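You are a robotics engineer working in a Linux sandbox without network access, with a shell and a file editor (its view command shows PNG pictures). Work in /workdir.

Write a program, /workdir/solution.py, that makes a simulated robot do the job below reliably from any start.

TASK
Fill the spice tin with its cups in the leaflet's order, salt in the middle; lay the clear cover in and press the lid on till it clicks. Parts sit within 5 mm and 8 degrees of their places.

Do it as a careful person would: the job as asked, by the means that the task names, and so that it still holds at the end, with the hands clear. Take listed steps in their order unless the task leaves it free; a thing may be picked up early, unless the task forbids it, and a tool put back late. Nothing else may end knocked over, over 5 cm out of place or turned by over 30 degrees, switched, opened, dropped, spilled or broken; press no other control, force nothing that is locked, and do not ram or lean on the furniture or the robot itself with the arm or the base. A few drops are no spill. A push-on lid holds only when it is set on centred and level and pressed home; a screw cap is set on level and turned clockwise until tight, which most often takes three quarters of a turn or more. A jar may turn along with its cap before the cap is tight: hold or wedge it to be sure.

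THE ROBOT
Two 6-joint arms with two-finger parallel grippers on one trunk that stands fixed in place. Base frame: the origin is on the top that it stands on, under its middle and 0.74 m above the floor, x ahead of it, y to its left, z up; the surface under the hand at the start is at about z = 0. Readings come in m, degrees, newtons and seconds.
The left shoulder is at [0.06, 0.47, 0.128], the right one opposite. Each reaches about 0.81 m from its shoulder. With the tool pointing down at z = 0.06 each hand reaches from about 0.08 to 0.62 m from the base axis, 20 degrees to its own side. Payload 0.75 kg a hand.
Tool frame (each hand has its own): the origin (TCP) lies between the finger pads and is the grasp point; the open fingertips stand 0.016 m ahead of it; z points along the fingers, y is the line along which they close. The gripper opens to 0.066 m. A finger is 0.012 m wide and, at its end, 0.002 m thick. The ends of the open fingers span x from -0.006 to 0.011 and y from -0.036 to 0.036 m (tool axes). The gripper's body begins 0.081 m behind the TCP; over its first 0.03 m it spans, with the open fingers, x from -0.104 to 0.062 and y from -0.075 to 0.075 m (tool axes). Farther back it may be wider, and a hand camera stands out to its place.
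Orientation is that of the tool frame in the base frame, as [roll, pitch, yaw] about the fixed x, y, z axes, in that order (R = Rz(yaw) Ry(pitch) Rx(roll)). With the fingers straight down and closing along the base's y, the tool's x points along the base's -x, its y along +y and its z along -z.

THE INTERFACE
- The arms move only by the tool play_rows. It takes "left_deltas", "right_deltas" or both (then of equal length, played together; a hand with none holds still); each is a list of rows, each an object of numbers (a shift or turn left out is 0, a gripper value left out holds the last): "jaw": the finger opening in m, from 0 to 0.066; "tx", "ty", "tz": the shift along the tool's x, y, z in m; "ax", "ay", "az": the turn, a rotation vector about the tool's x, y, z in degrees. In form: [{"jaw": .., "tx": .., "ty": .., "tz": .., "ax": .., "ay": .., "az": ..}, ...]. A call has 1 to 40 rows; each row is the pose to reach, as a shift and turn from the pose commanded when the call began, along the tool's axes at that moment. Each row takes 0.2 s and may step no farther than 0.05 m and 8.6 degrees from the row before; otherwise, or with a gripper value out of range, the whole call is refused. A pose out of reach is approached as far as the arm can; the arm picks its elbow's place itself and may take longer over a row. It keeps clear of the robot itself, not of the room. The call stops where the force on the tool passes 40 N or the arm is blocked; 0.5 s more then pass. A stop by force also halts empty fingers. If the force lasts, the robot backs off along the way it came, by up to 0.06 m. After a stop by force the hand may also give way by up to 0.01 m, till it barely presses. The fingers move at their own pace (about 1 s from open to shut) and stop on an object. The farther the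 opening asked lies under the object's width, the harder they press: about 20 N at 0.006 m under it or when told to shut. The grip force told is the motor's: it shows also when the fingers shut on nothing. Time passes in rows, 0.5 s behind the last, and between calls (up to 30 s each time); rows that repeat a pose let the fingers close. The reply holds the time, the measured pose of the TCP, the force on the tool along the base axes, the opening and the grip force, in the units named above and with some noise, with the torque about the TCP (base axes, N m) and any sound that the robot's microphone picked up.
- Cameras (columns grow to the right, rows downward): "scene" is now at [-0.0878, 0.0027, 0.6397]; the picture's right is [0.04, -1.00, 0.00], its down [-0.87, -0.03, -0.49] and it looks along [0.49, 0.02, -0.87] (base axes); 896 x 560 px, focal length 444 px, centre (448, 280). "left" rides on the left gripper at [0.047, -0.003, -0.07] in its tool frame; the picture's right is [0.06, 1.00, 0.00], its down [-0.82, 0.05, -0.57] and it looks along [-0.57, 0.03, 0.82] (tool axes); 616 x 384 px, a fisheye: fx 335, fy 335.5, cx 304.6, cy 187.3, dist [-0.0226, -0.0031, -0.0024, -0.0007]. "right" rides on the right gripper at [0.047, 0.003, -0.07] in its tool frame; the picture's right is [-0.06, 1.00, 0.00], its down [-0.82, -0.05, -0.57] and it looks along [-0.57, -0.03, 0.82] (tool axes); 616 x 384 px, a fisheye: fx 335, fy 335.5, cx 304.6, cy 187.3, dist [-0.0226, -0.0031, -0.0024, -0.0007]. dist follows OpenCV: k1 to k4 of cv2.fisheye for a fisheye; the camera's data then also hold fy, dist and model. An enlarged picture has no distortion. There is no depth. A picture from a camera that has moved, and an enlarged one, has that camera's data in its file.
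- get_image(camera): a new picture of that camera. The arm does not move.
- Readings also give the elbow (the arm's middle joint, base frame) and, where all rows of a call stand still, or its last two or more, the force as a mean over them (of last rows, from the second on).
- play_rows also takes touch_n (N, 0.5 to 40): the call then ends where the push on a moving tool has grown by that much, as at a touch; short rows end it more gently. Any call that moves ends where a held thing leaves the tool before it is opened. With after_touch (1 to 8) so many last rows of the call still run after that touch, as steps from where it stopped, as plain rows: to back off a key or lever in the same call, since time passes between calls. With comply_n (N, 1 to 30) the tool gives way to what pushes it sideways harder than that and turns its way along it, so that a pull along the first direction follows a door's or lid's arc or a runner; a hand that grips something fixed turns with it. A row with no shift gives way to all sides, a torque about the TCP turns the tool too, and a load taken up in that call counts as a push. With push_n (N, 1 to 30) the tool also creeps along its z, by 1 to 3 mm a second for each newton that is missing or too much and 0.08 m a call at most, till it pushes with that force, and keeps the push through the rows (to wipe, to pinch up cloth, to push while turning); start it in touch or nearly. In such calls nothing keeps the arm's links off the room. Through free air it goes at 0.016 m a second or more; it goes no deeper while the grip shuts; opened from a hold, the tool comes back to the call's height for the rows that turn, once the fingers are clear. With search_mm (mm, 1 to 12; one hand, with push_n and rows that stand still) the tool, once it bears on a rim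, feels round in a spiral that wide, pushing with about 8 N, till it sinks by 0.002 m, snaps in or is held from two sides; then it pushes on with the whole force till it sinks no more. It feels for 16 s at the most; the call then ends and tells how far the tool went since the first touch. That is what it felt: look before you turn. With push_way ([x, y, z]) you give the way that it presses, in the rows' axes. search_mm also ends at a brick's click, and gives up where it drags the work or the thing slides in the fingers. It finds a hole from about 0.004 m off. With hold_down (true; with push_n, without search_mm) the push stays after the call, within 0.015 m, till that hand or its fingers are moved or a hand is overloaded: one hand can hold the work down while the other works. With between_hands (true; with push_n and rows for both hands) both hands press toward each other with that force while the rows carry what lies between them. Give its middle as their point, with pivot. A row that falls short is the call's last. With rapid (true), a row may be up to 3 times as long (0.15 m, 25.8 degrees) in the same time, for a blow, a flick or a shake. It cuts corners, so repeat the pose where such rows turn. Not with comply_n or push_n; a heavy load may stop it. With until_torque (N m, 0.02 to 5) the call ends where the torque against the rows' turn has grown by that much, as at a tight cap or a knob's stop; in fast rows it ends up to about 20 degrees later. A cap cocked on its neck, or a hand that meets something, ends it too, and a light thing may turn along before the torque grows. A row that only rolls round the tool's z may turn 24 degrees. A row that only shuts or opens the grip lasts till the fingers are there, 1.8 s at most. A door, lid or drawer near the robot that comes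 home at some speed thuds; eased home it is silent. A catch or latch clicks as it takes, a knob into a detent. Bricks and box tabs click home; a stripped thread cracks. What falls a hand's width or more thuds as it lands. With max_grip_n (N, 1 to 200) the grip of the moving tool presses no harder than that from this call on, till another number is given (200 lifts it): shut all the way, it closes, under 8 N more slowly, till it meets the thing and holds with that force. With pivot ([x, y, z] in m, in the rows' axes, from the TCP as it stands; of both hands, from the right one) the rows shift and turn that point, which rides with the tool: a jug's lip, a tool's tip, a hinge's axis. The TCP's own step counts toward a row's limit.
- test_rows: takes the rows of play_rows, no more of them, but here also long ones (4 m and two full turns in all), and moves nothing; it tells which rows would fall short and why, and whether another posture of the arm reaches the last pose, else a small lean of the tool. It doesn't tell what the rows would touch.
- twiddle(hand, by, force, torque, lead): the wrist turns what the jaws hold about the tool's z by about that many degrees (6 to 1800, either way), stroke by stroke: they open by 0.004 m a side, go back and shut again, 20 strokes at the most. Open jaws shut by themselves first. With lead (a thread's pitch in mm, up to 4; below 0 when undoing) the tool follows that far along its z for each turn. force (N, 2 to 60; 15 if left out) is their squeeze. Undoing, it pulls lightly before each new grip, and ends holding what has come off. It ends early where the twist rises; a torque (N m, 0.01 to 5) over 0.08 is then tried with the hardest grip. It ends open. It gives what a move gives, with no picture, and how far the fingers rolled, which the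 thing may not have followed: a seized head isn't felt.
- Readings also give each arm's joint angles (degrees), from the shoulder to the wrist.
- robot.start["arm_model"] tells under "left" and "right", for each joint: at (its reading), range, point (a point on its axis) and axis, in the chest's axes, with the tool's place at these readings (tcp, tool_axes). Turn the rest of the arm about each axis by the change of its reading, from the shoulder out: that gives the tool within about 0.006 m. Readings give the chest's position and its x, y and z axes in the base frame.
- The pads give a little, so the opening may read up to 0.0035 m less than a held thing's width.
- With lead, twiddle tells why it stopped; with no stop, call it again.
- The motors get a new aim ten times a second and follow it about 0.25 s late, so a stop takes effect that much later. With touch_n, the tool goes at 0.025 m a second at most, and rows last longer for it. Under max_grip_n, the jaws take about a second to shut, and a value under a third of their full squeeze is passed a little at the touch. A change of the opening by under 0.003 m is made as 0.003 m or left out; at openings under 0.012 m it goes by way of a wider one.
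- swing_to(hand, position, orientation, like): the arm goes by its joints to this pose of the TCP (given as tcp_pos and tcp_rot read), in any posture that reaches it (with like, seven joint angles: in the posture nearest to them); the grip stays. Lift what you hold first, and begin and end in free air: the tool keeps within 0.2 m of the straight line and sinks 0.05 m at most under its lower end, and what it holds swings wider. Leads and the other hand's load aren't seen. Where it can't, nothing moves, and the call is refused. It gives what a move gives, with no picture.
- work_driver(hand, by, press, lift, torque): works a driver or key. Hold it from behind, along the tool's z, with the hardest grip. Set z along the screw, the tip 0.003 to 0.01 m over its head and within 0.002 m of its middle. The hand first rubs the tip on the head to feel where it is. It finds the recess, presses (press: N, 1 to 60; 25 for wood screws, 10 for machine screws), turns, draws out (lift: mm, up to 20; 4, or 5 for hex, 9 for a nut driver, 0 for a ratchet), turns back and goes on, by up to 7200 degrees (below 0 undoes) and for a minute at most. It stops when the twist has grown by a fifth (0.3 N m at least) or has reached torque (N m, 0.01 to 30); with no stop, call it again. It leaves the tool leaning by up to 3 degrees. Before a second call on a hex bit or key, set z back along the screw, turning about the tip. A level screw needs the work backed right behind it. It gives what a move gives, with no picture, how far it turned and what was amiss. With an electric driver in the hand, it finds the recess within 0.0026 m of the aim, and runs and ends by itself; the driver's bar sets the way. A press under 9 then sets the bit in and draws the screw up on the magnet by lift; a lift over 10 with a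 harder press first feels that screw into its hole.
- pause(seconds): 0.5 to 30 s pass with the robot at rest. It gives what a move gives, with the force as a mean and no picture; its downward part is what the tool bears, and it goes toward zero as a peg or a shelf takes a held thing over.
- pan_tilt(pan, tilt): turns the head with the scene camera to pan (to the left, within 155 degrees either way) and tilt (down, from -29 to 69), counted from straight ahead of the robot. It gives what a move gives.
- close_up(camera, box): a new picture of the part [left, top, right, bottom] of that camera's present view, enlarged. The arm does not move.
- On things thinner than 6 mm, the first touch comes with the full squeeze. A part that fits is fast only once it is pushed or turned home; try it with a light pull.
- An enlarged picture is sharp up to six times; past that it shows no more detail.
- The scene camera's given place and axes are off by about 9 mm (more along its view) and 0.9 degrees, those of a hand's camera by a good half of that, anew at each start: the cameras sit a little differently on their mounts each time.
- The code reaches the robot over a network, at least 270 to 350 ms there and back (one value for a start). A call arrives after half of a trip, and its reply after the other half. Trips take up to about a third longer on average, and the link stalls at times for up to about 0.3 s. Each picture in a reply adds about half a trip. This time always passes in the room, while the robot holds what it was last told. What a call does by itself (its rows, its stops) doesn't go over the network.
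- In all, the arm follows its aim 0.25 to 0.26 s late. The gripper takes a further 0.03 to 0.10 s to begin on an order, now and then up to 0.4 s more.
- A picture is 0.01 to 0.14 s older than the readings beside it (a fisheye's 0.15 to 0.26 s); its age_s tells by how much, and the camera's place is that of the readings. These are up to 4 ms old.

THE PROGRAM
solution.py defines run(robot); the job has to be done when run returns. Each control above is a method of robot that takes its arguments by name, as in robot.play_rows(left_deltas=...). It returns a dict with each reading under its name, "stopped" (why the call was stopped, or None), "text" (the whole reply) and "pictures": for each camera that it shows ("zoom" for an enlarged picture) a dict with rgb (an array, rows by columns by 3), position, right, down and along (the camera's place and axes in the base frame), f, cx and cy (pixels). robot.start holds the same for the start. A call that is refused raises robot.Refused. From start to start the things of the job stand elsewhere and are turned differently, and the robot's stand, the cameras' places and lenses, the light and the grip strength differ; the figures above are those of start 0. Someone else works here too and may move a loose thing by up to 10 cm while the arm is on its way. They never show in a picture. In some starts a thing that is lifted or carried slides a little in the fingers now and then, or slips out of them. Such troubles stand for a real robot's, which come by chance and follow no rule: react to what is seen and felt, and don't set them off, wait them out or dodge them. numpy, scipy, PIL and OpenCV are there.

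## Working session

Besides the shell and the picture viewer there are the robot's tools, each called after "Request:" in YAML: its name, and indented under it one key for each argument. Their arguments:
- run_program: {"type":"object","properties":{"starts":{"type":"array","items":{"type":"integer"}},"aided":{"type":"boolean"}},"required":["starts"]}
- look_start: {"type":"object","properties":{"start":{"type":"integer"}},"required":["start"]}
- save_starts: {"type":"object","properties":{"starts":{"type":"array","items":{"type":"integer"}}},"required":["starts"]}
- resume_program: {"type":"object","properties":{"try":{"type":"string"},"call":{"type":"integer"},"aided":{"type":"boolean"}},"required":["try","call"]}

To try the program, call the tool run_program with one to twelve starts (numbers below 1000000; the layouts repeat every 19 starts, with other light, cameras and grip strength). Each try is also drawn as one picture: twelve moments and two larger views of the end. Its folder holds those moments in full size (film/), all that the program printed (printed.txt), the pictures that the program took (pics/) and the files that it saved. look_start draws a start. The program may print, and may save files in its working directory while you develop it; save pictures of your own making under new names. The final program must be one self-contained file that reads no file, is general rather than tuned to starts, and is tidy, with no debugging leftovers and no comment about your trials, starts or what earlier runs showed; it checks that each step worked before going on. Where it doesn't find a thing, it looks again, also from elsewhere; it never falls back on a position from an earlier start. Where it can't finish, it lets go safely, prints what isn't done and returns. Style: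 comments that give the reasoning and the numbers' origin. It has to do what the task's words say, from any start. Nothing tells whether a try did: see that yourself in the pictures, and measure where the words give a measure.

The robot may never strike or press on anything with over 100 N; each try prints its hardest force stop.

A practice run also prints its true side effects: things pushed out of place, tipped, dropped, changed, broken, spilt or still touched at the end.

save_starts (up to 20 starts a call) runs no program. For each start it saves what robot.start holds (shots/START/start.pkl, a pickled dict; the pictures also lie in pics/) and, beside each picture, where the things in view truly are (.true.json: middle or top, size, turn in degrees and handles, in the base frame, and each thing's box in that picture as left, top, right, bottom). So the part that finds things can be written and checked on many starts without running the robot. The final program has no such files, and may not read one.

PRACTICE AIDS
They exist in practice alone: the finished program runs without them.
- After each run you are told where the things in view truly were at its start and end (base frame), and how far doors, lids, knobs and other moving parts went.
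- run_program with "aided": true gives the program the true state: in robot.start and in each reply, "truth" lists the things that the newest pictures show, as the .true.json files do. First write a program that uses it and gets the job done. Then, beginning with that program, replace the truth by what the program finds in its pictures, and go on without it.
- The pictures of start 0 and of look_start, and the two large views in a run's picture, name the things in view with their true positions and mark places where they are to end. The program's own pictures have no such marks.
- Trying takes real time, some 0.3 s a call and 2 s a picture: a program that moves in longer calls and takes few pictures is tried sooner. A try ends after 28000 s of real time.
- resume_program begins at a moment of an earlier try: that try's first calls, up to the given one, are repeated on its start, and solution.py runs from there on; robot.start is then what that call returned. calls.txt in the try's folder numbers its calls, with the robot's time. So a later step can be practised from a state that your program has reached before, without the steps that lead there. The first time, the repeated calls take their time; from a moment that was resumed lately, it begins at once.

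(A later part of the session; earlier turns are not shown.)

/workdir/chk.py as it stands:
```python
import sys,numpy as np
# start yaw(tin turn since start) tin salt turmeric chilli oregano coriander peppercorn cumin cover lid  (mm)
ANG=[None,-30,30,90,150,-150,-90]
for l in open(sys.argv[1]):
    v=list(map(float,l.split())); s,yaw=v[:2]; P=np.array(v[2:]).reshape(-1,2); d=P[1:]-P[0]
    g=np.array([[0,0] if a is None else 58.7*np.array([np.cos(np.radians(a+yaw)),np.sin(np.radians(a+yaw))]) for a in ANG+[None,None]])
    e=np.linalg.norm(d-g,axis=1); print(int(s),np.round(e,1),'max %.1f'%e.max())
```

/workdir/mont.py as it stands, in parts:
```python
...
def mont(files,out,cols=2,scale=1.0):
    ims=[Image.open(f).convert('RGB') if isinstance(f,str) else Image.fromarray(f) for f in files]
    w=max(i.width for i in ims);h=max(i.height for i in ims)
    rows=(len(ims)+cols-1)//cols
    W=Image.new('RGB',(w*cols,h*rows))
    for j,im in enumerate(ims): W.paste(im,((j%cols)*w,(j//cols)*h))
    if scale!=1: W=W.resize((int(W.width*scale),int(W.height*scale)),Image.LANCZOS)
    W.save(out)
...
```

Request:
run_program:
  starts: [129,130,131,132,133,134,135,136,137,138,139,140]

```text
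start 129: the program ran to its end; ended at 607 s after 361 calls; force stops 0; side effects: none; picture: runs/046_start129/film.png
truly, at the start (base frame, m): round spice tin middle [0.315, -0.06, 0.043], turned -91.0 degrees; salt cup middle [0.21, -0.385, 0.031], turned -7.0 degrees; turmeric cup middle [0.193, 0.265, 0.027], turned -90.0 degrees; chilli cup middle [0.472, -0.061, 0.031], turned -91.0 degrees; oregano cup middle [0.245, -0.215, 0.031], turned -145.0 degrees; coriander cup middle [0.462, 0.025, 0.031], turned 171.0 degrees; peppercorn cup middle [0.228, 0.111, 0.031], turned 24.0 degrees; cumin cup middle [0.472, -0.149, 0.031], turned -91.0 degrees; clear cover middle [0.411, 0.171, 0.021], turned -91.0 degrees; spice tin lid middle [0.406, -0.293, 0.029], turned -91.0 degrees; dark wooden board middle [0.36, -0.06, 0.006], turned -91.0 degrees; red napkin middle [0.356, 0.435, 0.021], its own corners [[0.315, 0.455, 0.001], [0.341, 0.335, 0.003], [0.331, 0.495, 0.03], [0.366, 0.523, 0.001]], 20% lying open; spice tin leaflet middle [0.631, -0.068, 0.133], turned -91.0 degrees
truly, at the end (base frame, m): round spice tin middle [0.315, -0.059, 0.043], turned -91.0 degrees; salt cup middle [0.314, -0.059, 0.035], turned 87.0 degrees; turmeric cup middle [0.366, -0.089, 0.035], turned 20.0 degrees; chilli cup middle [0.365, -0.029, 0.035], turned -120.0 degrees; oregano cup middle [0.314, 0.001, 0.035], turned -65.0 degrees; coriander cup middle [0.264, -0.03, 0.035], turned -167.0 degrees; peppercorn cup middle [0.263, -0.089, 0.035], turned 104.0 degrees; cumin cup middle [0.313, -0.119, 0.035], turned -152.0 degrees; clear cover middle [0.315, -0.059, 0.063], turned -65.0 degrees; spice tin lid middle [0.315, -0.059, 0.084],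 turned -56.0 degrees; red napkin middle [0.356, 0.435, 0.021], its own corners [[0.315, 0.455, 0.001], [0.341, 0.335, 0.003], [0.331, 0.495, 0.03], [0.366, 0.523, 0.001]], 20% lying open; red tape gun middle [0.159, 0.716, 0.029], turned 10.0 degrees
Trouble: the fingers did not get down to the coriander
Done: the cups, the cover and the lid are in their places.

start 130: the program ran to its end; ended at 641 s after 354 calls; force stops 0; side effects: none; picture: runs/046_start130/film.png
truly, at the start (base frame, m): round spice tin middle [0.27, -0.005, 0.043], turned -90.0 degrees; salt cup middle [0.143, -0.254, 0.026], turned 19.0 degrees; turmeric cup middle [0.117, 0.205, 0.019], turned 155.0 degrees; chilli cup middle [0.427, -0.005, 0.031], turned -90.0 degrees; oregano cup middle [0.145, -0.153, 0.027], turned -70.0 degrees; coriander cup middle [0.427, 0.083, 0.031], turned -90.0 degrees; peppercorn cup middle [0.198, 0.314, 0.031], turned 124.0 degrees; cumin cup middle [0.427, -0.093, 0.031], turned -90.0 degrees; clear cover middle [0.363, 0.227, 0.021], turned -90.0 degrees; spice tin lid middle [0.363, -0.237, 0.029], turned -90.0 degrees; dark wooden board middle [0.315, -0.005, 0.006], turned -90.0 degrees; red napkin middle [0.306, 0.485, 0.021], its own corners [[0.265, 0.505, 0.001], [0.291, 0.385, 0.003], [0.281, 0.545, 0.03], [0.316, 0.573, 0.001]], 20% lying open; spice tin leaflet middle [0.579, -0.069, 0.133], turned -91.0 degrees
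truly, at the end (base frame, m): round spice tin middle [0.273, -0.005, 0.043], turned -90.0 degrees; salt cup middle [0.273, -0.004, 0.035], turned -98.0 degrees; turmeric cup middle [0.323, -0.035, 0.035], turned -120.0 degrees; chilli cup middle [0.322, 0.026, 0.035], turned -116.0 degrees; oregano cup middle [0.271, 0.054, 0.035], turned -134.0 degrees; coriander cup middle [0.221, 0.025, 0.035], turned -30.0 degrees; peppercorn cup middle [0.222, -0.033, 0.035], turned 139.0 degrees; cumin cup middle [0.272, -0.064, 0.035], turned -163.0 degrees; clear cover middle [0.274, -0.005, 0.063], turned -29.0 degrees; spice tin lid middle [0.273, -0.005, 0.084], turned 50.0 degrees; red napkin middle [0.306, 0.485, 0.021], its own corners [[0.265, 0.505, 0.001], [0.291, 0.385, 0.003], [0.281, 0.545, 0.03], [0.316, 0.573, 0.001]], 20% lying open; red tape gun middle [0.109, 0.766, 0.029], turned 10.0 degrees
Trouble: the cover is not where it was
Done: the cups, the cover and the lid are in their places.

start 131: the program ran to its end; ended at 527 s after 311 calls; force stops 0; side effects: none; picture: runs/046_start131/film.png
truly, at the start (base frame, m): round spice tin middle [0.32, -0.055, 0.043], turned -90.0 degrees; salt cup middle [0.229, -0.359, 0.031], turned 87.0 degrees; turmeric cup middle [0.175, 0.045, 0.019], turned 143.0 degrees; chilli cup middle [0.477, -0.055, 0.031], turned -90.0 degrees; oregano cup middle [0.165, -0.095, 0.019], turned 11.0 degrees; coriander cup middle [0.477, 0.033, 0.031], turned -90.0 degrees; peppercorn cup middle [0.161, 0.148, 0.019], turned 65.0 degrees; cumin cup middle [0.477, -0.143, 0.031], turned -90.0 degrees; clear cover middle [0.333, 0.197, 0.021], turned 1.0 degrees; spice tin lid middle [0.413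, -0.287, 0.029], turned -90.0 degrees; dark wooden board middle [0.365, -0.055, 0.006], turned -90.0 degrees; spice tin leaflet middle [0.632, -0.022, 0.133], turned -90.0 degrees; red napkin middle [0.356, 0.435, 0.021], its own corners [[0.315, 0.456, 0.001], [0.341, 0.335, 0.003], [0.331, 0.495, 0.03], [0.366, 0.523, 0.001]], 20% lying open
truly, at the end (base frame, m): round spice tin middle [0.321, -0.054, 0.043], turned -89.0 degrees; salt cup middle [0.322, -0.054, 0.035], turned 63.0 degrees; turmeric cup middle [0.372, -0.084, 0.035], turned -131.0 degrees; chilli cup middle [0.372, -0.023, 0.035], turned -153.0 degrees; oregano cup middle [0.32, 0.006, 0.035], turned -13.0 degrees; coriander cup middle [0.27, -0.025, 0.035], turned -15.0 degrees; peppercorn cup middle [0.269, -0.084, 0.035], turned 125.0 degrees; cumin cup middle [0.32, -0.114, 0.035], turned -153.0 degrees; clear cover middle [0.321, -0.055, 0.063], turned 31.0 degrees; spice tin lid middle [0.321, -0.054, 0.084], turned -55.0 degrees; red napkin middle [0.356, 0.435, 0.021], its own corners [[0.315, 0.456, 0.001], [0.341, 0.335, 0.003], [0.331, 0.495, 0.03], [0.366, 0.523, 0.001]], 20% lying open; red tape gun middle [0.159, 0.716, 0.029], turned 10.0 degrees
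Done: the cups, the cover and the lid are in their places.

start 132: the program ran to its end; ended at 557 s after 335 calls; force stops 0; side effects: none; picture: runs/046_start132/film.png
truly, at the start (base frame, m): round spice tin middle [0.32, -0.055, 0.043], turned -90.0 degrees; salt cup middle [0.175, -0.073, 0.019], turned 95.0 degrees; turmeric cup middle [0.19, 0.253, 0.026], turned -100.0 degrees; chilli cup middle [0.477, -0.055, 0.031], turned -90.0 degrees; oregano cup middle [0.215, -0.342, 0.031], turned 135.0 degrees; coriander cup middle [0.477, 0.033, 0.031], turned -90.0 degrees; peppercorn cup middle [0.278, 0.301, 0.026], turned 17.0 degrees; cumin cup middle [0.477, -0.143, 0.031], turned -90.0 degrees; clear cover middle [0.413, 0.177, 0.021], turned -90.0 degrees; spice tin lid middle [0.413, -0.287, 0.029], turned -90.0 degrees; dark wooden board middle [0.365, -0.055, 0.006], turned -90.0 degrees; red napkin middle [0.356, 0.435, 0.021], its own corners [[0.315, 0.456, 0.001], [0.341, 0.335, 0.003], [0.331, 0.495, 0.03], [0.366, 0.523, 0.001]], 20% lying open; spice tin leaflet middle [0.628, -0.072, 0.133], turned -90.0 degrees
truly, at the end (base frame, m): round spice tin middle [0.321, -0.054, 0.043], turned -90.0 degrees; salt cup middle [0.32, -0.054, 0.035], turned 96.0 degrees; turmeric cup middle [0.371, -0.084, 0.035], turned 10.0 degrees; chilli cup middle [0.373, -0.024, 0.035], turned -150.0 degrees; oregano cup middle [0.32, 0.005, 0.035], turned -45.0 degrees; coriander cup middle [0.269, -0.025, 0.035], turned -11.0 degrees; peppercorn cup middle [0.27, -0.083, 0.035], turned 173.0 degrees; cumin cup middle [0.321, -0.114, 0.035], turned -158.0 degrees; clear cover middle [0.322, -0.056, 0.063], turned -150.0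 degrees; spice tin lid middle [0.321, -0.054, 0.084], turned -55.0 degrees; red napkin middle [0.356, 0.435, 0.021], its own corners [[0.315, 0.456, 0.001], [0.341, 0.335, 0.003], [0.331, 0.495, 0.03], [0.366, 0.523, 0.001]], 20% lying open; red tape gun middle [0.159, 0.716, 0.029], turned 10.0 degrees
Done: the cups, the cover and the lid are in their places.

start 133: the program ran to its end; ended at 636 s after 350 calls; force stops 0; side effects: none; picture: runs/046_start133/film.png
truly, at the start (base frame, m): round spice tin middle [0.32, -0.005, 0.043], turned -90.0 degrees; salt cup middle [0.186, -0.249, 0.025], turned 154.0 degrees; turmeric cup middle [0.223, 0.32, 0.031], turned 165.0 degrees; chilli cup middle [0.477, -0.005, 0.031], turned -90.0 degrees; oregano cup middle [0.196, -0.156, 0.027], turned 119.0 degrees; coriander cup middle [0.477, 0.083, 0.031], turned -90.0 degrees; peppercorn cup middle [0.198, 0.157, 0.027], turned 71.0 degrees; cumin cup middle [0.465, -0.084, 0.031], turned -13.0 degrees; clear cover middle [0.429, 0.279, 0.021], turned -90.0 degrees; spice tin lid middle [0.413, -0.237, 0.029], turned -90.0 degrees; red napkin middle [0.356, 0.485, 0.021], its own corners [[0.315, 0.505, 0.001], [0.341, 0.385, 0.003], [0.331, 0.545, 0.03], [0.366, 0.573, 0.001]], 20% lying open
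truly, at the end (base frame, m): round spice tin middle [0.322, -0.004, 0.043], turned -89.0 degrees; salt cup middle [0.322, -0.004, 0.035], turned 16.0 degrees; turmeric cup middle [0.372, -0.034, 0.035], turned 80.0 degrees; chilli cup middle [0.372, 0.026, 0.035], turned -157.0 degrees; oregano cup middle [0.322, 0.052, 0.035], turned 61.0 degrees; coriander cup middle [0.271, 0.026, 0.035], turned 105.0 degrees; peppercorn cup middle [0.27, -0.032, 0.035], turned 44.0 degrees; cumin cup middle [0.321, -0.063, 0.035], turned -158.0 degrees; clear cover middle [0.322, -0.004, 0.063], turned -139.0 degrees; spice tin lid middle [0.322, -0.004, 0.084], turned -14.0 degrees; red napkin middle [0.356, 0.485, 0.021], its own corners [[0.315, 0.505, 0.001], [0.341, 0.385, 0.003], [0.331, 0.545, 0.03], [0.366, 0.573, 0.001]], 20% lying open; red tape gun middle [0.159, 0.766, 0.029], turned 10.0 degrees
Done: the cups, the cover and the lid are in their places.

start 134: the program ran to its end; ended at 627 s after 351 calls; force stops 0; side effects: none; picture: runs/046_start134/film.png
truly, at the start (base frame, m): round spice tin middle [0.22, -0.005, 0.043], turned -90.0 degrees; salt cup middle [0.061, -0.161, 0.019], turned 135.0 degrees; turmeric cup middle [0.135, 0.282, 0.031], turned 87.0 degrees; chilli cup middle [0.377, -0.005, 0.031], turned -90.0 degrees; oregano cup middle [0.095, -0.303, 0.027], turned -176.0 degrees; coriander cup middle [0.377, 0.083, 0.031], turned -90.0 degrees; peppercorn cup middle [0.064, 0.153, 0.019], turned 12.0 degrees; cumin cup middle [0.377, -0.093, 0.031], turned -90.0 degrees; clear cover middle [0.313, 0.227, 0.021], turned -90.0 degrees; spice tin lid middle [0.277, -0.298, 0.029], turned -92.0 degrees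; dark wooden board middle [0.265, -0.005, 0.006], turned -90.0 degrees; red napkin middle [0.256, 0.485, 0.021], its own corners [[0.215, 0.505, 0.001], [0.241, 0.385, 0.003], [0.231, 0.545, 0.03], [0.266, 0.573, 0.001]], 20% lying open; spice tin leaflet middle [0.525, -0.005, 0.133], turned -90.0 degrees
truly, at the end (base frame, m): round spice tin middle [0.22, 0.002, 0.043], turned -92.0 degrees; salt cup middle [0.218, 0.002, 0.035], turned 79.0 degrees; turmeric cup middle [0.271, -0.028, 0.035], turned -127.0 degrees; chilli cup middle [0.272, 0.03, 0.035], turned -125.0 degrees; oregano cup middle [0.219, 0.058, 0.035], turned 66.0 degrees; coriander cup middle [0.169, 0.032, 0.035], turned 66.0 degrees; peppercorn cup middle [0.168, -0.026, 0.035], turned -6.0 degrees; cumin cup middle [0.219, -0.057, 0.035], turned -130.0 degrees; clear cover middle [0.22, 0.002, 0.063], turned -1.0 degrees; spice tin lid middle [0.22, 0.002, 0.084], turned 43.0 degrees; red napkin middle [0.256, 0.485, 0.021], its own corners [[0.215, 0.505, 0.001], [0.241, 0.385, 0.003], [0.231, 0.545, 0.03], [0.266, 0.573, 0.001]], 20% lying open
Done: the cups, the cover and the lid are in their places.

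start 135: the program ran to its end; ended at 855 s after 486 calls; force stops 0; side effects: none; picture: runs/046_start135/film.png
truly, at the start (base frame, m): round spice tin middle [0.32, 0.045, 0.043], turned -90.0 degrees; salt cup middle [0.171, -0.2, 0.019], turned 16.0 degrees; turmeric cup middle [0.192, 0.328, 0.026], turned 36.0 degrees; chilli cup middle [0.474, 0.032, 0.031], turned 85.0 degrees; oregano cup middle [0.216, -0.112, 0.031], turned 53.0 degrees; coriander cup middle [0.477, 0.133, 0.031], turned -90.0 degrees; peppercorn cup middle [0.233, 0.22, 0.031], turned -14.0 degrees; cumin cup middle [0.477, -0.043, 0.031], turned -90.0 degrees; clear cover middle [0.413, 0.277, 0.021], turned -90.0 degrees; spice tin lid middle [0.413, -0.187, 0.029], turned -90.0 degrees; red napkin middle [0.356, 0.535, 0.021], its own corners [[0.315, 0.555, 0.001], [0.341, 0.435, 0.003], [0.331, 0.595, 0.03], [0.366, 0.623, 0.001]], 20% lying open
truly, at the end (base frame, m): round spice tin middle [0.323, 0.053, 0.043], turned -91.0 degrees; salt cup middle [0.324, 0.054, 0.035], turned -50.0 degrees; turmeric cup middle [0.374, 0.024, 0.035], turned -176.0 degrees; chilli cup middle [0.375, 0.082, 0.035], turned -152.0 degrees; oregano cup middle [0.321, 0.111, 0.035], turned 44.0 degrees; coriander cup middle [0.271, 0.083, 0.035], turned 115.0 degrees; peppercorn cup middle [0.273, 0.024, 0.035], turned -110.0 degrees; cumin cup middle [0.321, -0.006, 0.035], turned -135.0 degrees; clear cover middle [0.322, 0.053, 0.063], turned -20.0 degrees; spice tin lid middle [0.323, 0.053, 0.084], turned -30.0 degrees; red napkin middle [0.356, 0.535, 0.021], its own corners [[0.315, 0.555, 0.001], [0.341, 0.435, 0.003], [0.331, 0.595, 0.03], [0.366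, 0.623, 0.001]], 20% lying open; red tape gun middle [0.159, 0.816, 0.029], turned 10.0 degrees
Trouble: the left arm was stopped in row 7 (left hand): the held thing left the tool; the commanded pose is now the measured one
Trouble: the chilli has slipped out of the fingers
Trouble: the left arm was stopped in row 8 (left hand): the held thing left the tool; the commanded pose is now the measured one
Trouble: the peppercorn is not where it was
Trouble: the left arm was stopped in row 5 (left hand): the held thing left the tool; the commanded pose is now the measured one
Done: the cups, the cover and the lid are in their places.

start 136: the program ran to its end; ended at 835 s after 500 calls; force stops 0; side effects: none; picture: runs/046_start136/film.png
truly, at the start (base frame, m): round spice tin middle [0.32, -0.055, 0.043], turned -90.0 degrees; salt cup middle [0.172, -0.336, 0.019], turned 89.0 degrees; turmeric cup middle [0.163, 0.196, 0.019], turned 29.0 degrees; chilli cup middle [0.477, -0.055, 0.031], turned -90.0 degrees; oregano cup middle [0.22, -0.212, 0.031], turned 122.0 degrees; coriander cup middle [0.477, 0.033, 0.031], turned -90.0 degrees; peppercorn cup middle [0.163, 0.084, 0.019], turned 121.0 degrees; cumin cup middle [0.477, -0.143, 0.031], turned -90.0 degrees; clear cover middle [0.374, 0.21, 0.021], turned -171.0 degrees; spice tin lid middle [0.413, -0.287, 0.029], turned -90.0 degrees; dark wooden board middle [0.365, -0.055, 0.006], turned -90.0 degrees; red napkin middle [0.356, 0.435, 0.021], its own corners [[0.315, 0.455, 0.001], [0.341, 0.335, 0.003], [0.331, 0.495, 0.03], [0.366, 0.523, 0.001]], 20% lying open; spice tin leaflet middle [0.629, -0.069, 0.133], turned -90.0 degrees
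truly, at the end (base frame, m): round spice tin middle [0.321, -0.054, 0.043], turned -90.0 degrees; salt cup middle [0.321, -0.055, 0.035], turned 39.0 degrees; turmeric cup middle [0.372, -0.085, 0.035], turned 79.0 degrees; chilli cup middle [0.37, -0.024, 0.035], turned -150.0 degrees; oregano cup middle [0.32, 0.005, 0.035], turned 170.0 degrees; coriander cup middle [0.272, -0.025, 0.035], turned -11.0 degrees; peppercorn cup middle [0.269, -0.084, 0.035], turned 172.0 degrees; cumin cup middle [0.32, -0.114, 0.035], turned -159.0 degrees; clear cover middle [0.32, -0.056, 0.063], turned -161.0 degrees; spice tin lid middle [0.321, -0.054, 0.084], turned -3.0 degrees; red napkin middle [0.356, 0.435, 0.021], its own corners [[0.315, 0.455, 0.001], [0.341, 0.335, 0.003], [0.331, 0.495, 0.03], [0.366, 0.523, 0.001]], 20% lying open; red tape gun middle [0.159, 0.716, 0.029], turned 10.0 degrees
Trouble: the right arm was stopped in row 4 (right hand): the held thing left the tool; the commanded pose is now the measured one
Trouble: the lid catches on something on its way in
Trouble: the right arm was stopped in row 16 (right hand): the held thing left the tool; the commanded pose is now the measured one
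Done: the cups, the cover and the lid are in their places.

start 137: the program ran to its end; ended at 624 s after 366 calls; force stops 0; side effects: none; picture: runs/046_start137/film.png
truly, at the start (base frame, m): round spice tin middle [0.27, -0.005, 0.043], turned -90.0 degrees; salt cup middle [0.144, -0.311, 0.026], turned -161.0 degrees; turmeric cup middle [0.232, 0.189, 0.031], turned 174.0 degrees; chilli cup middle [0.427, -0.054, 0.031], turned -13.0 degrees; oregano cup middle [0.185, -0.224, 0.031], turned 89.0 degrees; coriander cup middle [0.427, 0.083, 0.031], turned -90.0 degrees; peppercorn cup middle [0.122, 0.247, 0.019], turned 33.0 degrees; cumin cup middle [0.4, -0.176, 0.031], turned -108.0 degrees; clear cover middle [0.363, 0.227, 0.021], turned -90.0 degrees; spice tin lid middle [0.342, -0.33, 0.029], turned -99.0 degrees; dark wooden board middle [0.315, -0.005, 0.006], turned -90.0 degrees; spice tin leaflet middle [0.575, -0.005, 0.133], turned -90.0 degrees; red napkin middle [0.306, 0.485, 0.021], its own corners [[0.265, 0.505, 0.001], [0.291, 0.385, 0.003], [0.281, 0.545, 0.03], [0.316, 0.573, 0.001]], 20% lying open
truly, at the end (base frame, m): round spice tin middle [0.271, -0.004, 0.043], turned -90.0 degrees; salt cup middle [0.271, -0.005, 0.035], turned 153.0 degrees; turmeric cup middle [0.322, -0.034, 0.035], turned -155.0 degrees; chilli cup middle [0.323, 0.026, 0.035], turned -32.0 degrees; oregano cup middle [0.27, 0.055, 0.035], turned 113.0 degrees; coriander cup middle [0.22, 0.026, 0.035], turned -30.0 degrees; peppercorn cup middle [0.22, -0.033, 0.035], turned 47.0 degrees; cumin cup middle [0.27, -0.064, 0.035], turned -73.0 degrees; clear cover middle [0.271, -0.004, 0.063], turned -120.0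 degrees; spice tin lid middle [0.271, -0.004, 0.084], turned 33.0 degrees; red napkin middle [0.306, 0.485, 0.021], its own corners [[0.265, 0.505, 0.001], [0.291, 0.385, 0.003], [0.281, 0.545, 0.03], [0.316, 0.573, 0.001]], 20% lying open; red tape gun middle [0.109, 0.766, 0.029], turned 10.0 degrees
Trouble: the right arm was stopped in row 10 (right hand): the held thing left the tool; the commanded pose is now the measured one
Trouble: the right arm was stopped in row 5 (right hand): the held thing left the tool; the commanded pose is now the measured one
Done: the cups, the cover and the lid are in their places.

start 138: the program ran to its end; ended at 557 s after 324 calls; force stops 0; side effects: none; picture: runs/046_start138/film.png
truly, at the start (base frame, m): round spice tin middle [0.32, -0.055, 0.043], turned -90.0 degrees; salt cup middle [0.178, -0.345, 0.019], turned 102.0 degrees; turmeric cup middle [0.214, 0.249, 0.031], turned 5.0 degrees; chilli cup middle [0.477, -0.055, 0.031], turned -90.0 degrees; oregano cup middle [0.191, -0.209, 0.026], turned -108.0 degrees; coriander cup middle [0.477, 0.033, 0.031], turned -90.0 degrees; peppercorn cup middle [0.262, 0.135, 0.031], turned 22.0 degrees; cumin cup middle [0.477, -0.143, 0.031], turned -90.0 degrees; clear cover middle [0.413, 0.177, 0.021], turned -90.0 degrees; spice tin lid middle [0.413, -0.287, 0.029], turned -90.0 degrees; dark wooden board middle [0.365, -0.055, 0.006], turned -90.0 degrees; spice tin leaflet middle [0.625, -0.055, 0.133], turned -90.0 degrees; red napkin middle [0.356, 0.435, 0.021], its own corners [[0.315, 0.456, 0.001], [0.341, 0.335, 0.003], [0.331, 0.495, 0.03], [0.366, 0.523, 0.001]], 20% lying open
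truly, at the end (base frame, m): round spice tin middle [0.321, -0.055, 0.043], turned -90.0 degrees; salt cup middle [0.32, -0.055, 0.035], turned 57.0 degrees; turmeric cup middle [0.37, -0.086, 0.035], turned 46.0 degrees; chilli cup middle [0.373, -0.026, 0.035], turned -155.0 degrees; oregano cup middle [0.32, 0.005, 0.035], turned -149.0 degrees; coriander cup middle [0.268, -0.025, 0.035], turned -12.0 degrees; peppercorn cup middle [0.268, -0.084, 0.035], turned 116.0 degrees; cumin cup middle [0.318, -0.113, 0.035], turned -156.0 degrees; clear cover middle [0.321, -0.055, 0.063], turned -80.0 degrees; spice tin lid middle [0.321, -0.055, 0.084], turned -55.0 degrees; red napkin middle [0.356, 0.435, 0.021], its own corners [[0.315, 0.456, 0.001], [0.341, 0.335, 0.003], [0.331, 0.495, 0.03], [0.366, 0.523, 0.001]], 20% lying open; red tape gun middle [0.159, 0.716, 0.029], turned 10.0 degrees
Done: the cups, the cover and the lid are in their places.

start 139: the program ran to its end; ended at 634 s after 351 calls; force stops 0; side effects: none; picture: runs/046_start139/film.png
truly, at the start (base frame, m): round spice tin middle [0.32, -0.005, 0.043], turned -90.0 degrees; salt cup middle [0.17, -0.194, 0.019], turned -155.0 degrees; turmeric cup middle [0.242, 0.144, 0.031], turned 168.0 degrees; chilli cup middle [0.477, -0.005, 0.031], turned -90.0 degrees; oregano cup middle [0.194, -0.302, 0.027], turned -36.0 degrees; coriander cup middle [0.458, 0.087, 0.031], turned -180.0 degrees; peppercorn cup middle [0.168, 0.279, 0.019], turned -131.0 degrees; cumin cup middle [0.477, -0.093, 0.031], turned -90.0 degrees; clear cover middle [0.413, 0.227, 0.021], turned -90.0 degrees; spice tin lid middle [0.413, -0.237, 0.029], turned -90.0 degrees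; dark wooden board middle [0.365, -0.005, 0.006], turned -90.0 degrees; red napkin middle [0.356, 0.485, 0.021], its own corners [[0.315, 0.505, 0.001], [0.341, 0.385, 0.003], [0.331, 0.545, 0.03], [0.366, 0.573, 0.001]], 20% lying open; spice tin leaflet middle [0.63, 0.01, 0.133], turned -90.0 degrees
truly, at the end (base frame, m): round spice tin middle [0.322, -0.002, 0.043], turned -89.0 degrees; salt cup middle [0.322, -0.003, 0.035], turned 146.0 degrees; turmeric cup middle [0.372, -0.031, 0.035], turned -168.0 degrees; chilli cup middle [0.373, 0.027, 0.035], turned -157.0 degrees; oregano cup middle [0.32, 0.057, 0.035], turned -129.0 degrees; coriander cup middle [0.27, 0.028, 0.035], turned -105.0 degrees; peppercorn cup middle [0.272, -0.03, 0.035], turned -111.0 degrees; cumin cup middle [0.321, -0.062, 0.035], turned 179.0 degrees; clear cover middle [0.321, -0.001, 0.063], turned 5.0 degrees; spice tin lid middle [0.322, -0.002, 0.084], turned -20.0 degrees; red napkin middle [0.356, 0.485, 0.021], its own corners [[0.315, 0.505, 0.001], [0.341, 0.385, 0.003], [0.331, 0.545, 0.03], [0.366, 0.573, 0.001]], 20% lying open; red tape gun middle [0.159, 0.766, 0.029], turned 10.0 degrees
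Trouble: the turmeric is not where it was
Done: the cups, the cover and the lid are in their places.

start 140: the program ran to its end; ended at 598 s after 344 calls; force stops 0; side effects: none; picture: runs/046_start140/film.png
truly, at the start (base frame, m): round spice tin middle [0.32, -0.055, 0.043], turned -90.0 degrees; salt cup middle [0.272, -0.38, 0.031], turned 66.0 degrees; turmeric cup middle [0.193, 0.247, 0.026], turned -65.0 degrees; chilli cup middle [0.477, -0.055, 0.031], turned -90.0 degrees; oregano cup middle [0.185, -0.204, 0.025], turned -163.0 degrees; coriander cup middle [0.477, 0.033, 0.031], turned -90.0 degrees; peppercorn cup middle [0.172, 0.121, 0.019], turned 72.0 degrees; cumin cup middle [0.477, -0.143, 0.031], turned -90.0 degrees; clear cover middle [0.411, 0.195, 0.021], turned 95.0 degrees; spice tin lid middle [0.413, -0.287, 0.029], turned -90.0 degrees; dark wooden board middle [0.365, -0.055, 0.006], turned -90.0 degrees; red napkin middle [0.356, 0.435, 0.021], its own corners [[0.315, 0.456, 0.001], [0.341, 0.335, 0.003], [0.331, 0.495, 0.03], [0.366, 0.523, 0.001]], 20% lying open; spice tin leaflet middle [0.625, -0.055, 0.133], turned -90.0 degrees
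truly, at the end (base frame, m): round spice tin middle [0.32, -0.055, 0.043], turned -90.0 degrees; salt cup middle [0.32, -0.054, 0.035], turned 49.0 degrees; turmeric cup middle [0.37, -0.086, 0.035], turned 41.0 degrees; chilli cup middle [0.371, -0.025, 0.035], turned -149.0 degrees; oregano cup middle [0.319, 0.003, 0.035], turned 149.0 degrees; coriander cup middle [0.268, -0.027, 0.035], turned -12.0 degrees; peppercorn cup middle [0.268, -0.084, 0.035], turned 133.0 degrees; cumin cup middle [0.319, -0.114, 0.035], turned -142.0 degrees; clear cover middle [0.321, -0.054, 0.063], turned 105.0 degrees; spice tin lid middle [0.32, -0.055, 0.084], turned -55.0 degrees; red napkin middle [0.356, 0.435, 0.021], its own corners [[0.315, 0.456, 0.001], [0.341, 0.335, 0.003], [0.331, 0.495, 0.03], [0.366, 0.523, 0.001]], 20% lying open; red tape gun middle [0.159, 0.716, 0.029], turned 10.0 degrees
Done: the cups, the cover and the lid are in their places.
```

```bash
cd /workdir; cat > e046.txt <<'E'
129 0 315 -59 314 -59 366 -89 365 -29 314 1 264 -30 263 -89 313 -119 315 -59 315 -59
130 0 273 -5 273 -4 323 -35 322 26 271 54 221 25 222 -33 272 -64 274 -5 273 -5
131 1 321 -54 322 -54 372 -84 372 -23 320 6 270 -25 269 -84 320 -114 321 -55 321 -54
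132 0 321 -54 320 -54 371 -84 373 -24 320 5 269 -25 270 -83 321 -114 322 -56 321 -54
133 1 322 -4 322 -4 372 -34 372 26 322 52 271 26 270 -32 321 -63 322 -4 322 -4
134 -2 220 2 218 2 271 -28 272 30 219 58 169 32 168 -26 219 -57 220 2 220 2
135 -1 323 53 324 54 374 24 375 82 321 111 271 83 273 24 321 -6 322 53 323 53
136 0 321 -54 321 -55 372 -85 370 -24 320 5 272 -25 269 -84 320 -114 320 -56 321 -54
137 0 271 -4 271 -5 322 -34 323 26 270 55 220 26 220 -33 270 -64 271 -4 271 -4
138 0 321 -55 320 -55 370 -86 373 -26 320 5 268 -25 268 -84 318 -113 321 -55 321 -55
139 1 322 -2 322 -3 372 -31 373 27 320 57 270 28 272 -30 321 -62 321 -1 322 -2
140 0 320 -55 320 -54 370 -86 371 -25 319 3 268 -27 268 -84 319 -114 321 -54 320 -55
E
python chk.py e046.txt; sed 's/^129 0/129 -1/' e046.txt | head -1 > /tmp/a.txt; python chk.py /tmp/a.txt; for s in 129 135 136 137; do echo == $s; grep -i -E "left the tool|heard|thud" runs/046_start$s/calls.txt | cut -c1-220 | head -12; done; ls runs/046_start135; head -5 runs/046_start135/calls.txt
```

```text
129 [1.  0.7 1.1 1.6 0.4 1.3 2.4 0.  0. ] max 2.4
130 [1.  1.1 2.5 2.  1.3 1.4 1.  1.  0. ] max 2.5
131 [1.  1.6 1.  1.3 0.6 1.7 2.4 1.  0. ] max 2.4
132 [1.  1.1 1.3 1.  1.2 0.4 1.3 2.2 0. ] max 2.2
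133 [0.  2.  0.4 2.9 1.6 2.8 2.  0.  0. ] max 2.9
134 [2.  1.6 0.5 4.  1.6 0.5 1.1 0.  0. ] max 4.0
135 [1.4 1.4 0.9 3.1 1.7 1.4 1.  1.  0. ] max 3.1
136 [1.  1.7 1.9 1.  1.9 1.3 1.6 2.2 0. ] max 2.2
137 [1.  0.7 1.3 1.  0.7 0.4 1.6 0.  0. ] max 1.6
138 [1.  2.5 1.2 1.6 2.3 2.2 3.1 0.  0. ] max 3.1
139 [1.  1.4 1.4 1.  1.7 2.3 2.4 1.4 0. ] max 2.4
140 [1.  1.8 0.7 1.2 1.8 1.2 1.  1.4 0. ] max 1.8
129 [1.  0.7 2.  2.4 1.4 1.7 1.6 0.  0. ] max 2.4
== 129
== 135
== 136
== 137
calls.txt
film
film.png
pics
printed.txt
solution.py
1 1.4 s swing_to
2 2.8 s swing_to
3 4.3 s pan_tilt
4 4.6 s get_image
5 5.6 s close_up
```

View /workdir/runs/046_start135/film.png

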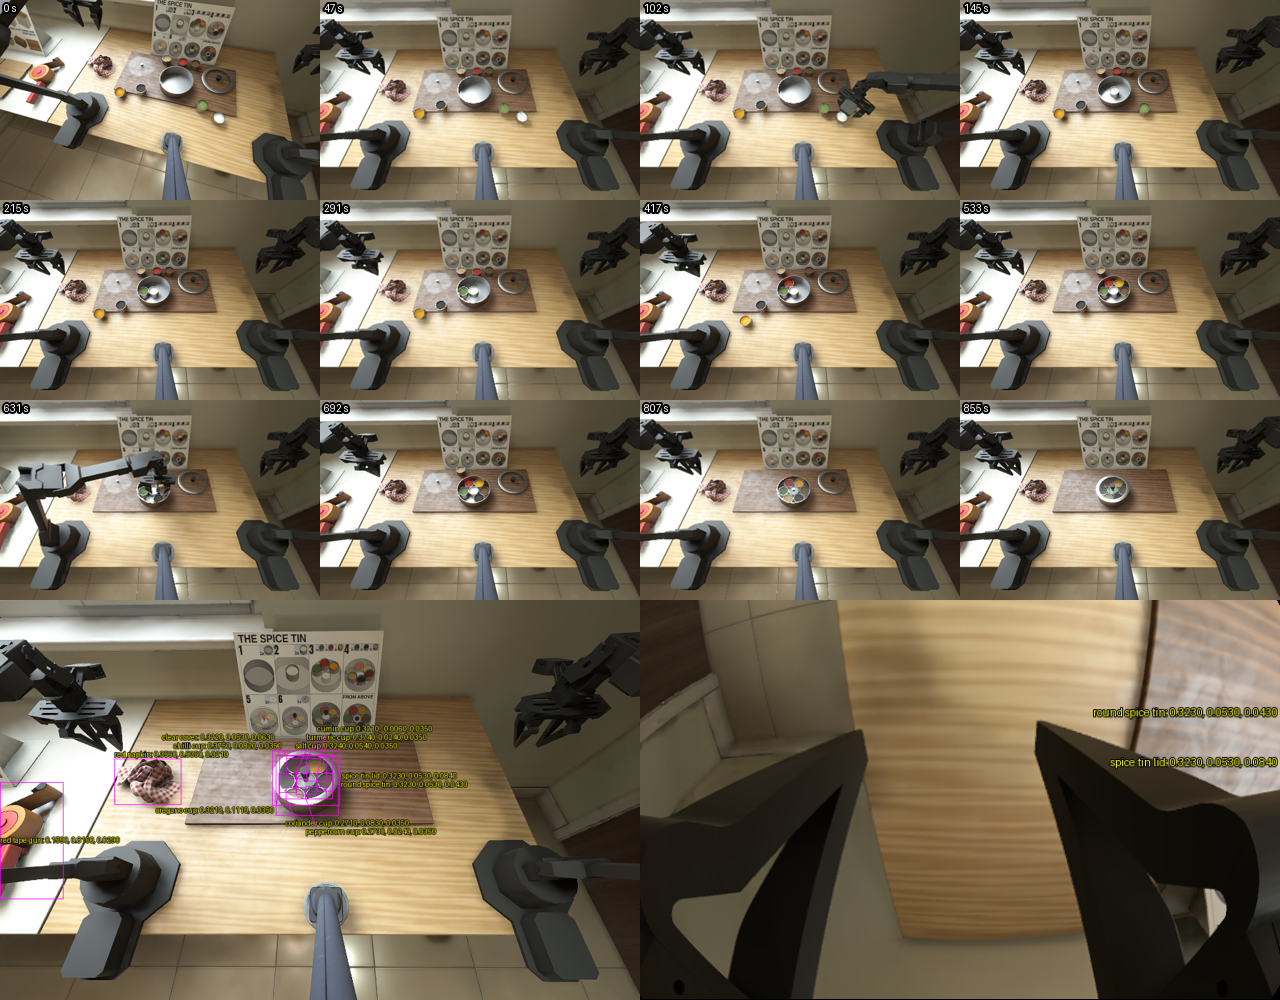

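View /workdir/runs/046_start136/film.png

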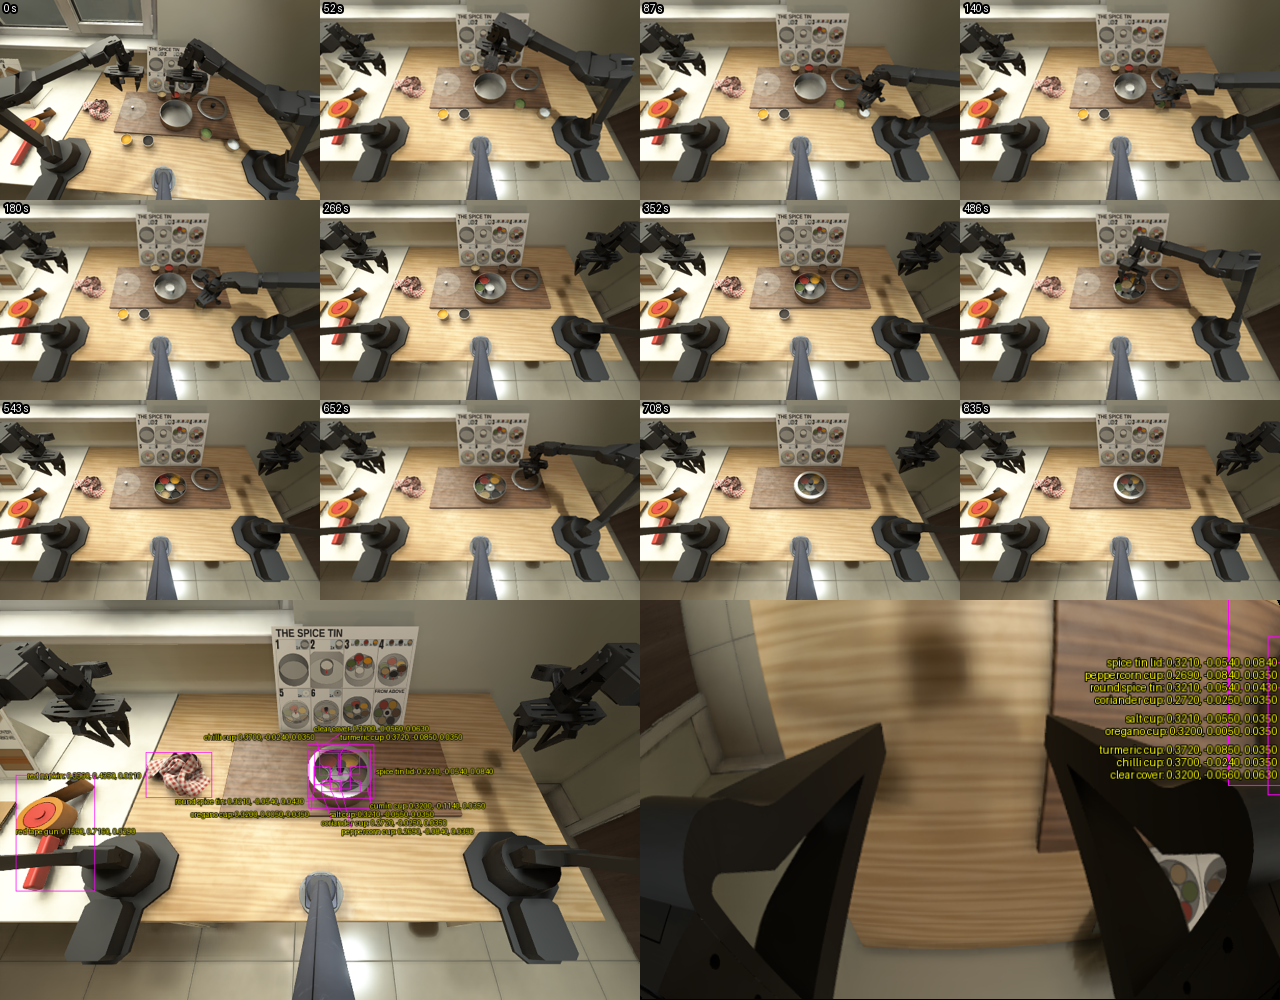

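```bash
cd /workdir; ls runs/046_start136/film runs/046_start135/film; cat runs/046_start136/printed.txt; awk '$2>640' runs/046_start136/calls.txt | awk '{printf "%s:%s:%s  ", $1,$2,$4} END {print ""}' | fold -w 200; ls runs/046_start136/pics | grep png | tail -60 | tr '\n' ' '; cat mont.py
```

```text
runs/046_start135/film:
00_0s.png
01_47s.png
02_102s.png
03_145s.png
04_215s.png
05_291s.png
06_417s.png
07_533s.png
08_631s.png
09_692s.png
10_807s.png
11_855s.png

runs/046_start136/film:
00_0s.png
01_52s.png
02_87s.png
03_140s.png
04_180s.png
05_266s.png
06_352s.png
07_486s.png
08_543s.png
09_652s.png
10_708s.png
11_835s.png
Trouble: the right arm was stopped in row 4 (right hand): the held thing left the tool; the commanded pose is now the measured one
Trouble: the lid catches on something on its way in
Trouble: the right arm was stopped in row 16 (right hand): the held thing left the tool; the commanded pose is now the measured one
Done: the cups, the cover and the lid are in their places.
399:640.4:play_rows  400:641.4:swing_to  401:642.8:play_rows  402:646.7:play_rows  403:648.3:play_rows  404:649.9:play_rows  405:651.3:play_rows  406:652.3:play_rows  407:653.3:play_rows  408:654.7:pl
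ay_rows  409:656.3:play_rows  410:657.6:play_rows  411:661.2:play_rows  412:662.3:swing_to  413:663.6:pan_tilt  414:663.9:get_image  415:664.7:close_up  416:667.2:close_up  417:668.4:close_up  418:669
.7:close_up  419:671.2:close_up  420:672.4:close_up  421:673.9:close_up  422:675.3:play_rows  423:678.9:play_rows  424:679.2:get_image  425:681.0:play_rows  426:681.3:get_image  427:683.1:play_rows  4
28:684.2:play_rows  429:685.2:play_rows  430:686.6:play_rows  431:688.2:play_rows  432:688.5:get_image  433:691.0:play_rows  434:695.5:play_rows  435:696.5:swing_to  436:698.1:play_rows  437:699.3:pla
y_rows  438:705.7:play_rows  439:706.8:swing_to  440:708.0:pan_tilt  441:708.3:get_image  442:709.2:close_up  443:709.8:close_up  444:710.4:close_up  445:710.9:close_up  446:713.5:close_up  447:714.9:
close_up  448:716.2:close_up  449:717.8:close_up  450:719.2:close_up  451:720.9:get_image  452:721.3:close_up  453:725.6:close_up  454:730.7:close_up  455:734.8:close_up  456:739.3:close_up  457:743.9
:close_up  458:749.4:play_rows  459:755.8:play_rows  460:756.1:get_image  461:759.7:play_rows  462:760.0:get_image  463:768.9:play_rows  464:770.1:play_rows  465:770.4:get_image  466:774.2:play_rows  
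467:774.5:get_image  468:780.8:play_rows  469:790.8:play_rows  470:797.5:play_rows  471:797.7:get_image  472:799.4:play_rows  473:799.8:get_image  474:801.6:play_rows  475:802.6:play_rows  476:803.6:p
lay_rows  477:805.0:play_rows  478:806.6:play_rows  479:807.0:get_image  480:808.8:play_rows  481:810.3:play_rows  482:810.6:get_image  483:812.4:play_rows  484:813.4:play_rows  485:814.5:play_rows  4
86:814.8:get_image  487:816.1:play_rows  488:817.1:play_rows  489:818.3:play_rows  490:819.3:play_rows  491:820.3:play_rows  492:821.4:play_rows  493:822.4:play_rows  494:823.4:play_rows  495:824.4:pl
ay_rows  496:825.7:play_rows  497:827.3:play_rows  498:828.5:play_rows  499:834.8:play_rows  500:835.1:close_up  
351_right.png 364_zoom.png 365_zoom.png 366_scene.png 369_left.png 371_left.png 377_left.png 380_left.png 384_left.png 394_zoom.png 395_zoom.png 396_scene.png 399_right.png 401_right.png 407_right.png 410_right.png 413_right.png 421_right.png 423_right.png 430_right.png 432_right.png 441_right.png 458_scene.png 459_zoom.png 460_zoom.png 461_zoom.png 462_zoom.png 463_zoom.png 464_zoom.png 465_zoom.png 468_right.png 470_right.png 476_right.png 486_scene.png 487_zoom.png 488_zoom.png 489_zoom.png 490_zoom.png 491_zoom.png 492_zoom.png 493_zoom.png 494_zoom.png 495_zoom.png 496_scene.png 497_zoom.png 498_zoom.png 499_zoom.png 500_zoom.png 501_zoom.png 502_zoom.png 505_right.png 508_right.png 511_right.png 513_right.png 517_right.png 519_right.png 526_right.png 529_right.png 533_right.png 547_zoom.png import sys
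from PIL import Image
def mont(files,out,cols=2,scale=1.0):
    ims=[Image.open(f).convert('RGB') if isinstance(f,str) else Image.fromarray(f) for f in files]
    w=max(i.width for i in ims);h=max(i.height for i in ims)
    rows=(len(ims)+cols-1)//cols
    W=Image.new('RGB',(w*cols,h*rows))
    for j,im in enumerate(ims): W.paste(im,((j%cols)*w,(j//cols)*h))
    if scale!=1: W=W.resize((int(W.width*scale),int(W.height*scale)),Image.LANCZOS)
    W.save(out)
if __name__=='__main__':
    mont(sys.argv[4:],sys.argv[1],int(sys.argv[2]),float(sys.argv[3]))

def scatter(x,y,c=None,title='',size=(560,360),xl=None,yl=None):
    import numpy as np, cv2
    W,H=size; im=np.full((H,W,3),255,np.uint8); xl=xl or (x.min(),x.max()); yl=yl or (y.min(),y.max())
    fx=lambda v:int(40+(v-xl[0])/(xl[1]-xl[0]+1e-9)*(W-50)); fy=lambda v:int(H-25-(v-yl[0])/(yl[1]-yl[0]+1e-9)*(H-50))
    def ticks(a,b):
        s=10**np.floor(np.log10((b-a+1e-9)/3)); s*=[1,1,2,2,2,5,5,5,5,5,5][int((b-a)/3/s)]; return np.arange(np.ceil(a/s)*s,b+1e-9,s)
    for t in ticks(*xl): cv2.line(im,(fx(t),20),(fx(t),H-25),(200,)*3); cv2.putText(im,'%g'%round(t,4),(fx(t)-10,H-8),0,0.4,(0,0,0))
    for t in ticks(*yl): cv2.line(im,(40,fy(t)),(W-10,fy(t)),(200,)*3); cv2.putText(im,'%g'%round(t,4),(2,fy(t)+4),0,0.4,(0,0,0))
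    c=np.zeros(len(x)) if c is None else (c-c.min())/(np.ptp(c)+1e-9)
    for a,b,k in zip(x,y,c): cv2.circle(im,(fx(a),fy(b)),2,(int(255*k),0,int(255*(1-k))),-1)
    cv2.putText(im,title,(45,14),0,0.45,(0,0,0)); return im
```

```bash
cd /workdir; P=runs/046_start136/pics; python - <<'E'
from mont import mont
from PIL import Image
import numpy as np
P='runs/046_start136/pics/'
fs=['421_right','423_right','441_right','476_right','487_zoom','505_right','513_right','533_right','547_zoom']
ims=[]
for f in fs:
    im=Image.open(P+f+'.png').convert('RGB'); s=min(520/im.width,330/im.height); ims.append(np.array(im.resize((int(im.width*s),int(im.height*s)))))
mont(ims,'pics/m136.png',3)
ims=[]
import glob
for s in range(129,141):
    f=sorted(glob.glob(f'runs/046_start{s}/pics/*_zoom.png'))[-1]
    im=Image.open(f).convert('RGB'); k=min(380/im.width,330/im.height); ims.append(np.array(im.resize((int(im.width*k),int(im.height*k)))))
mont(ims,'pics/m046.png',4)
E
```

```text
(no output)
```

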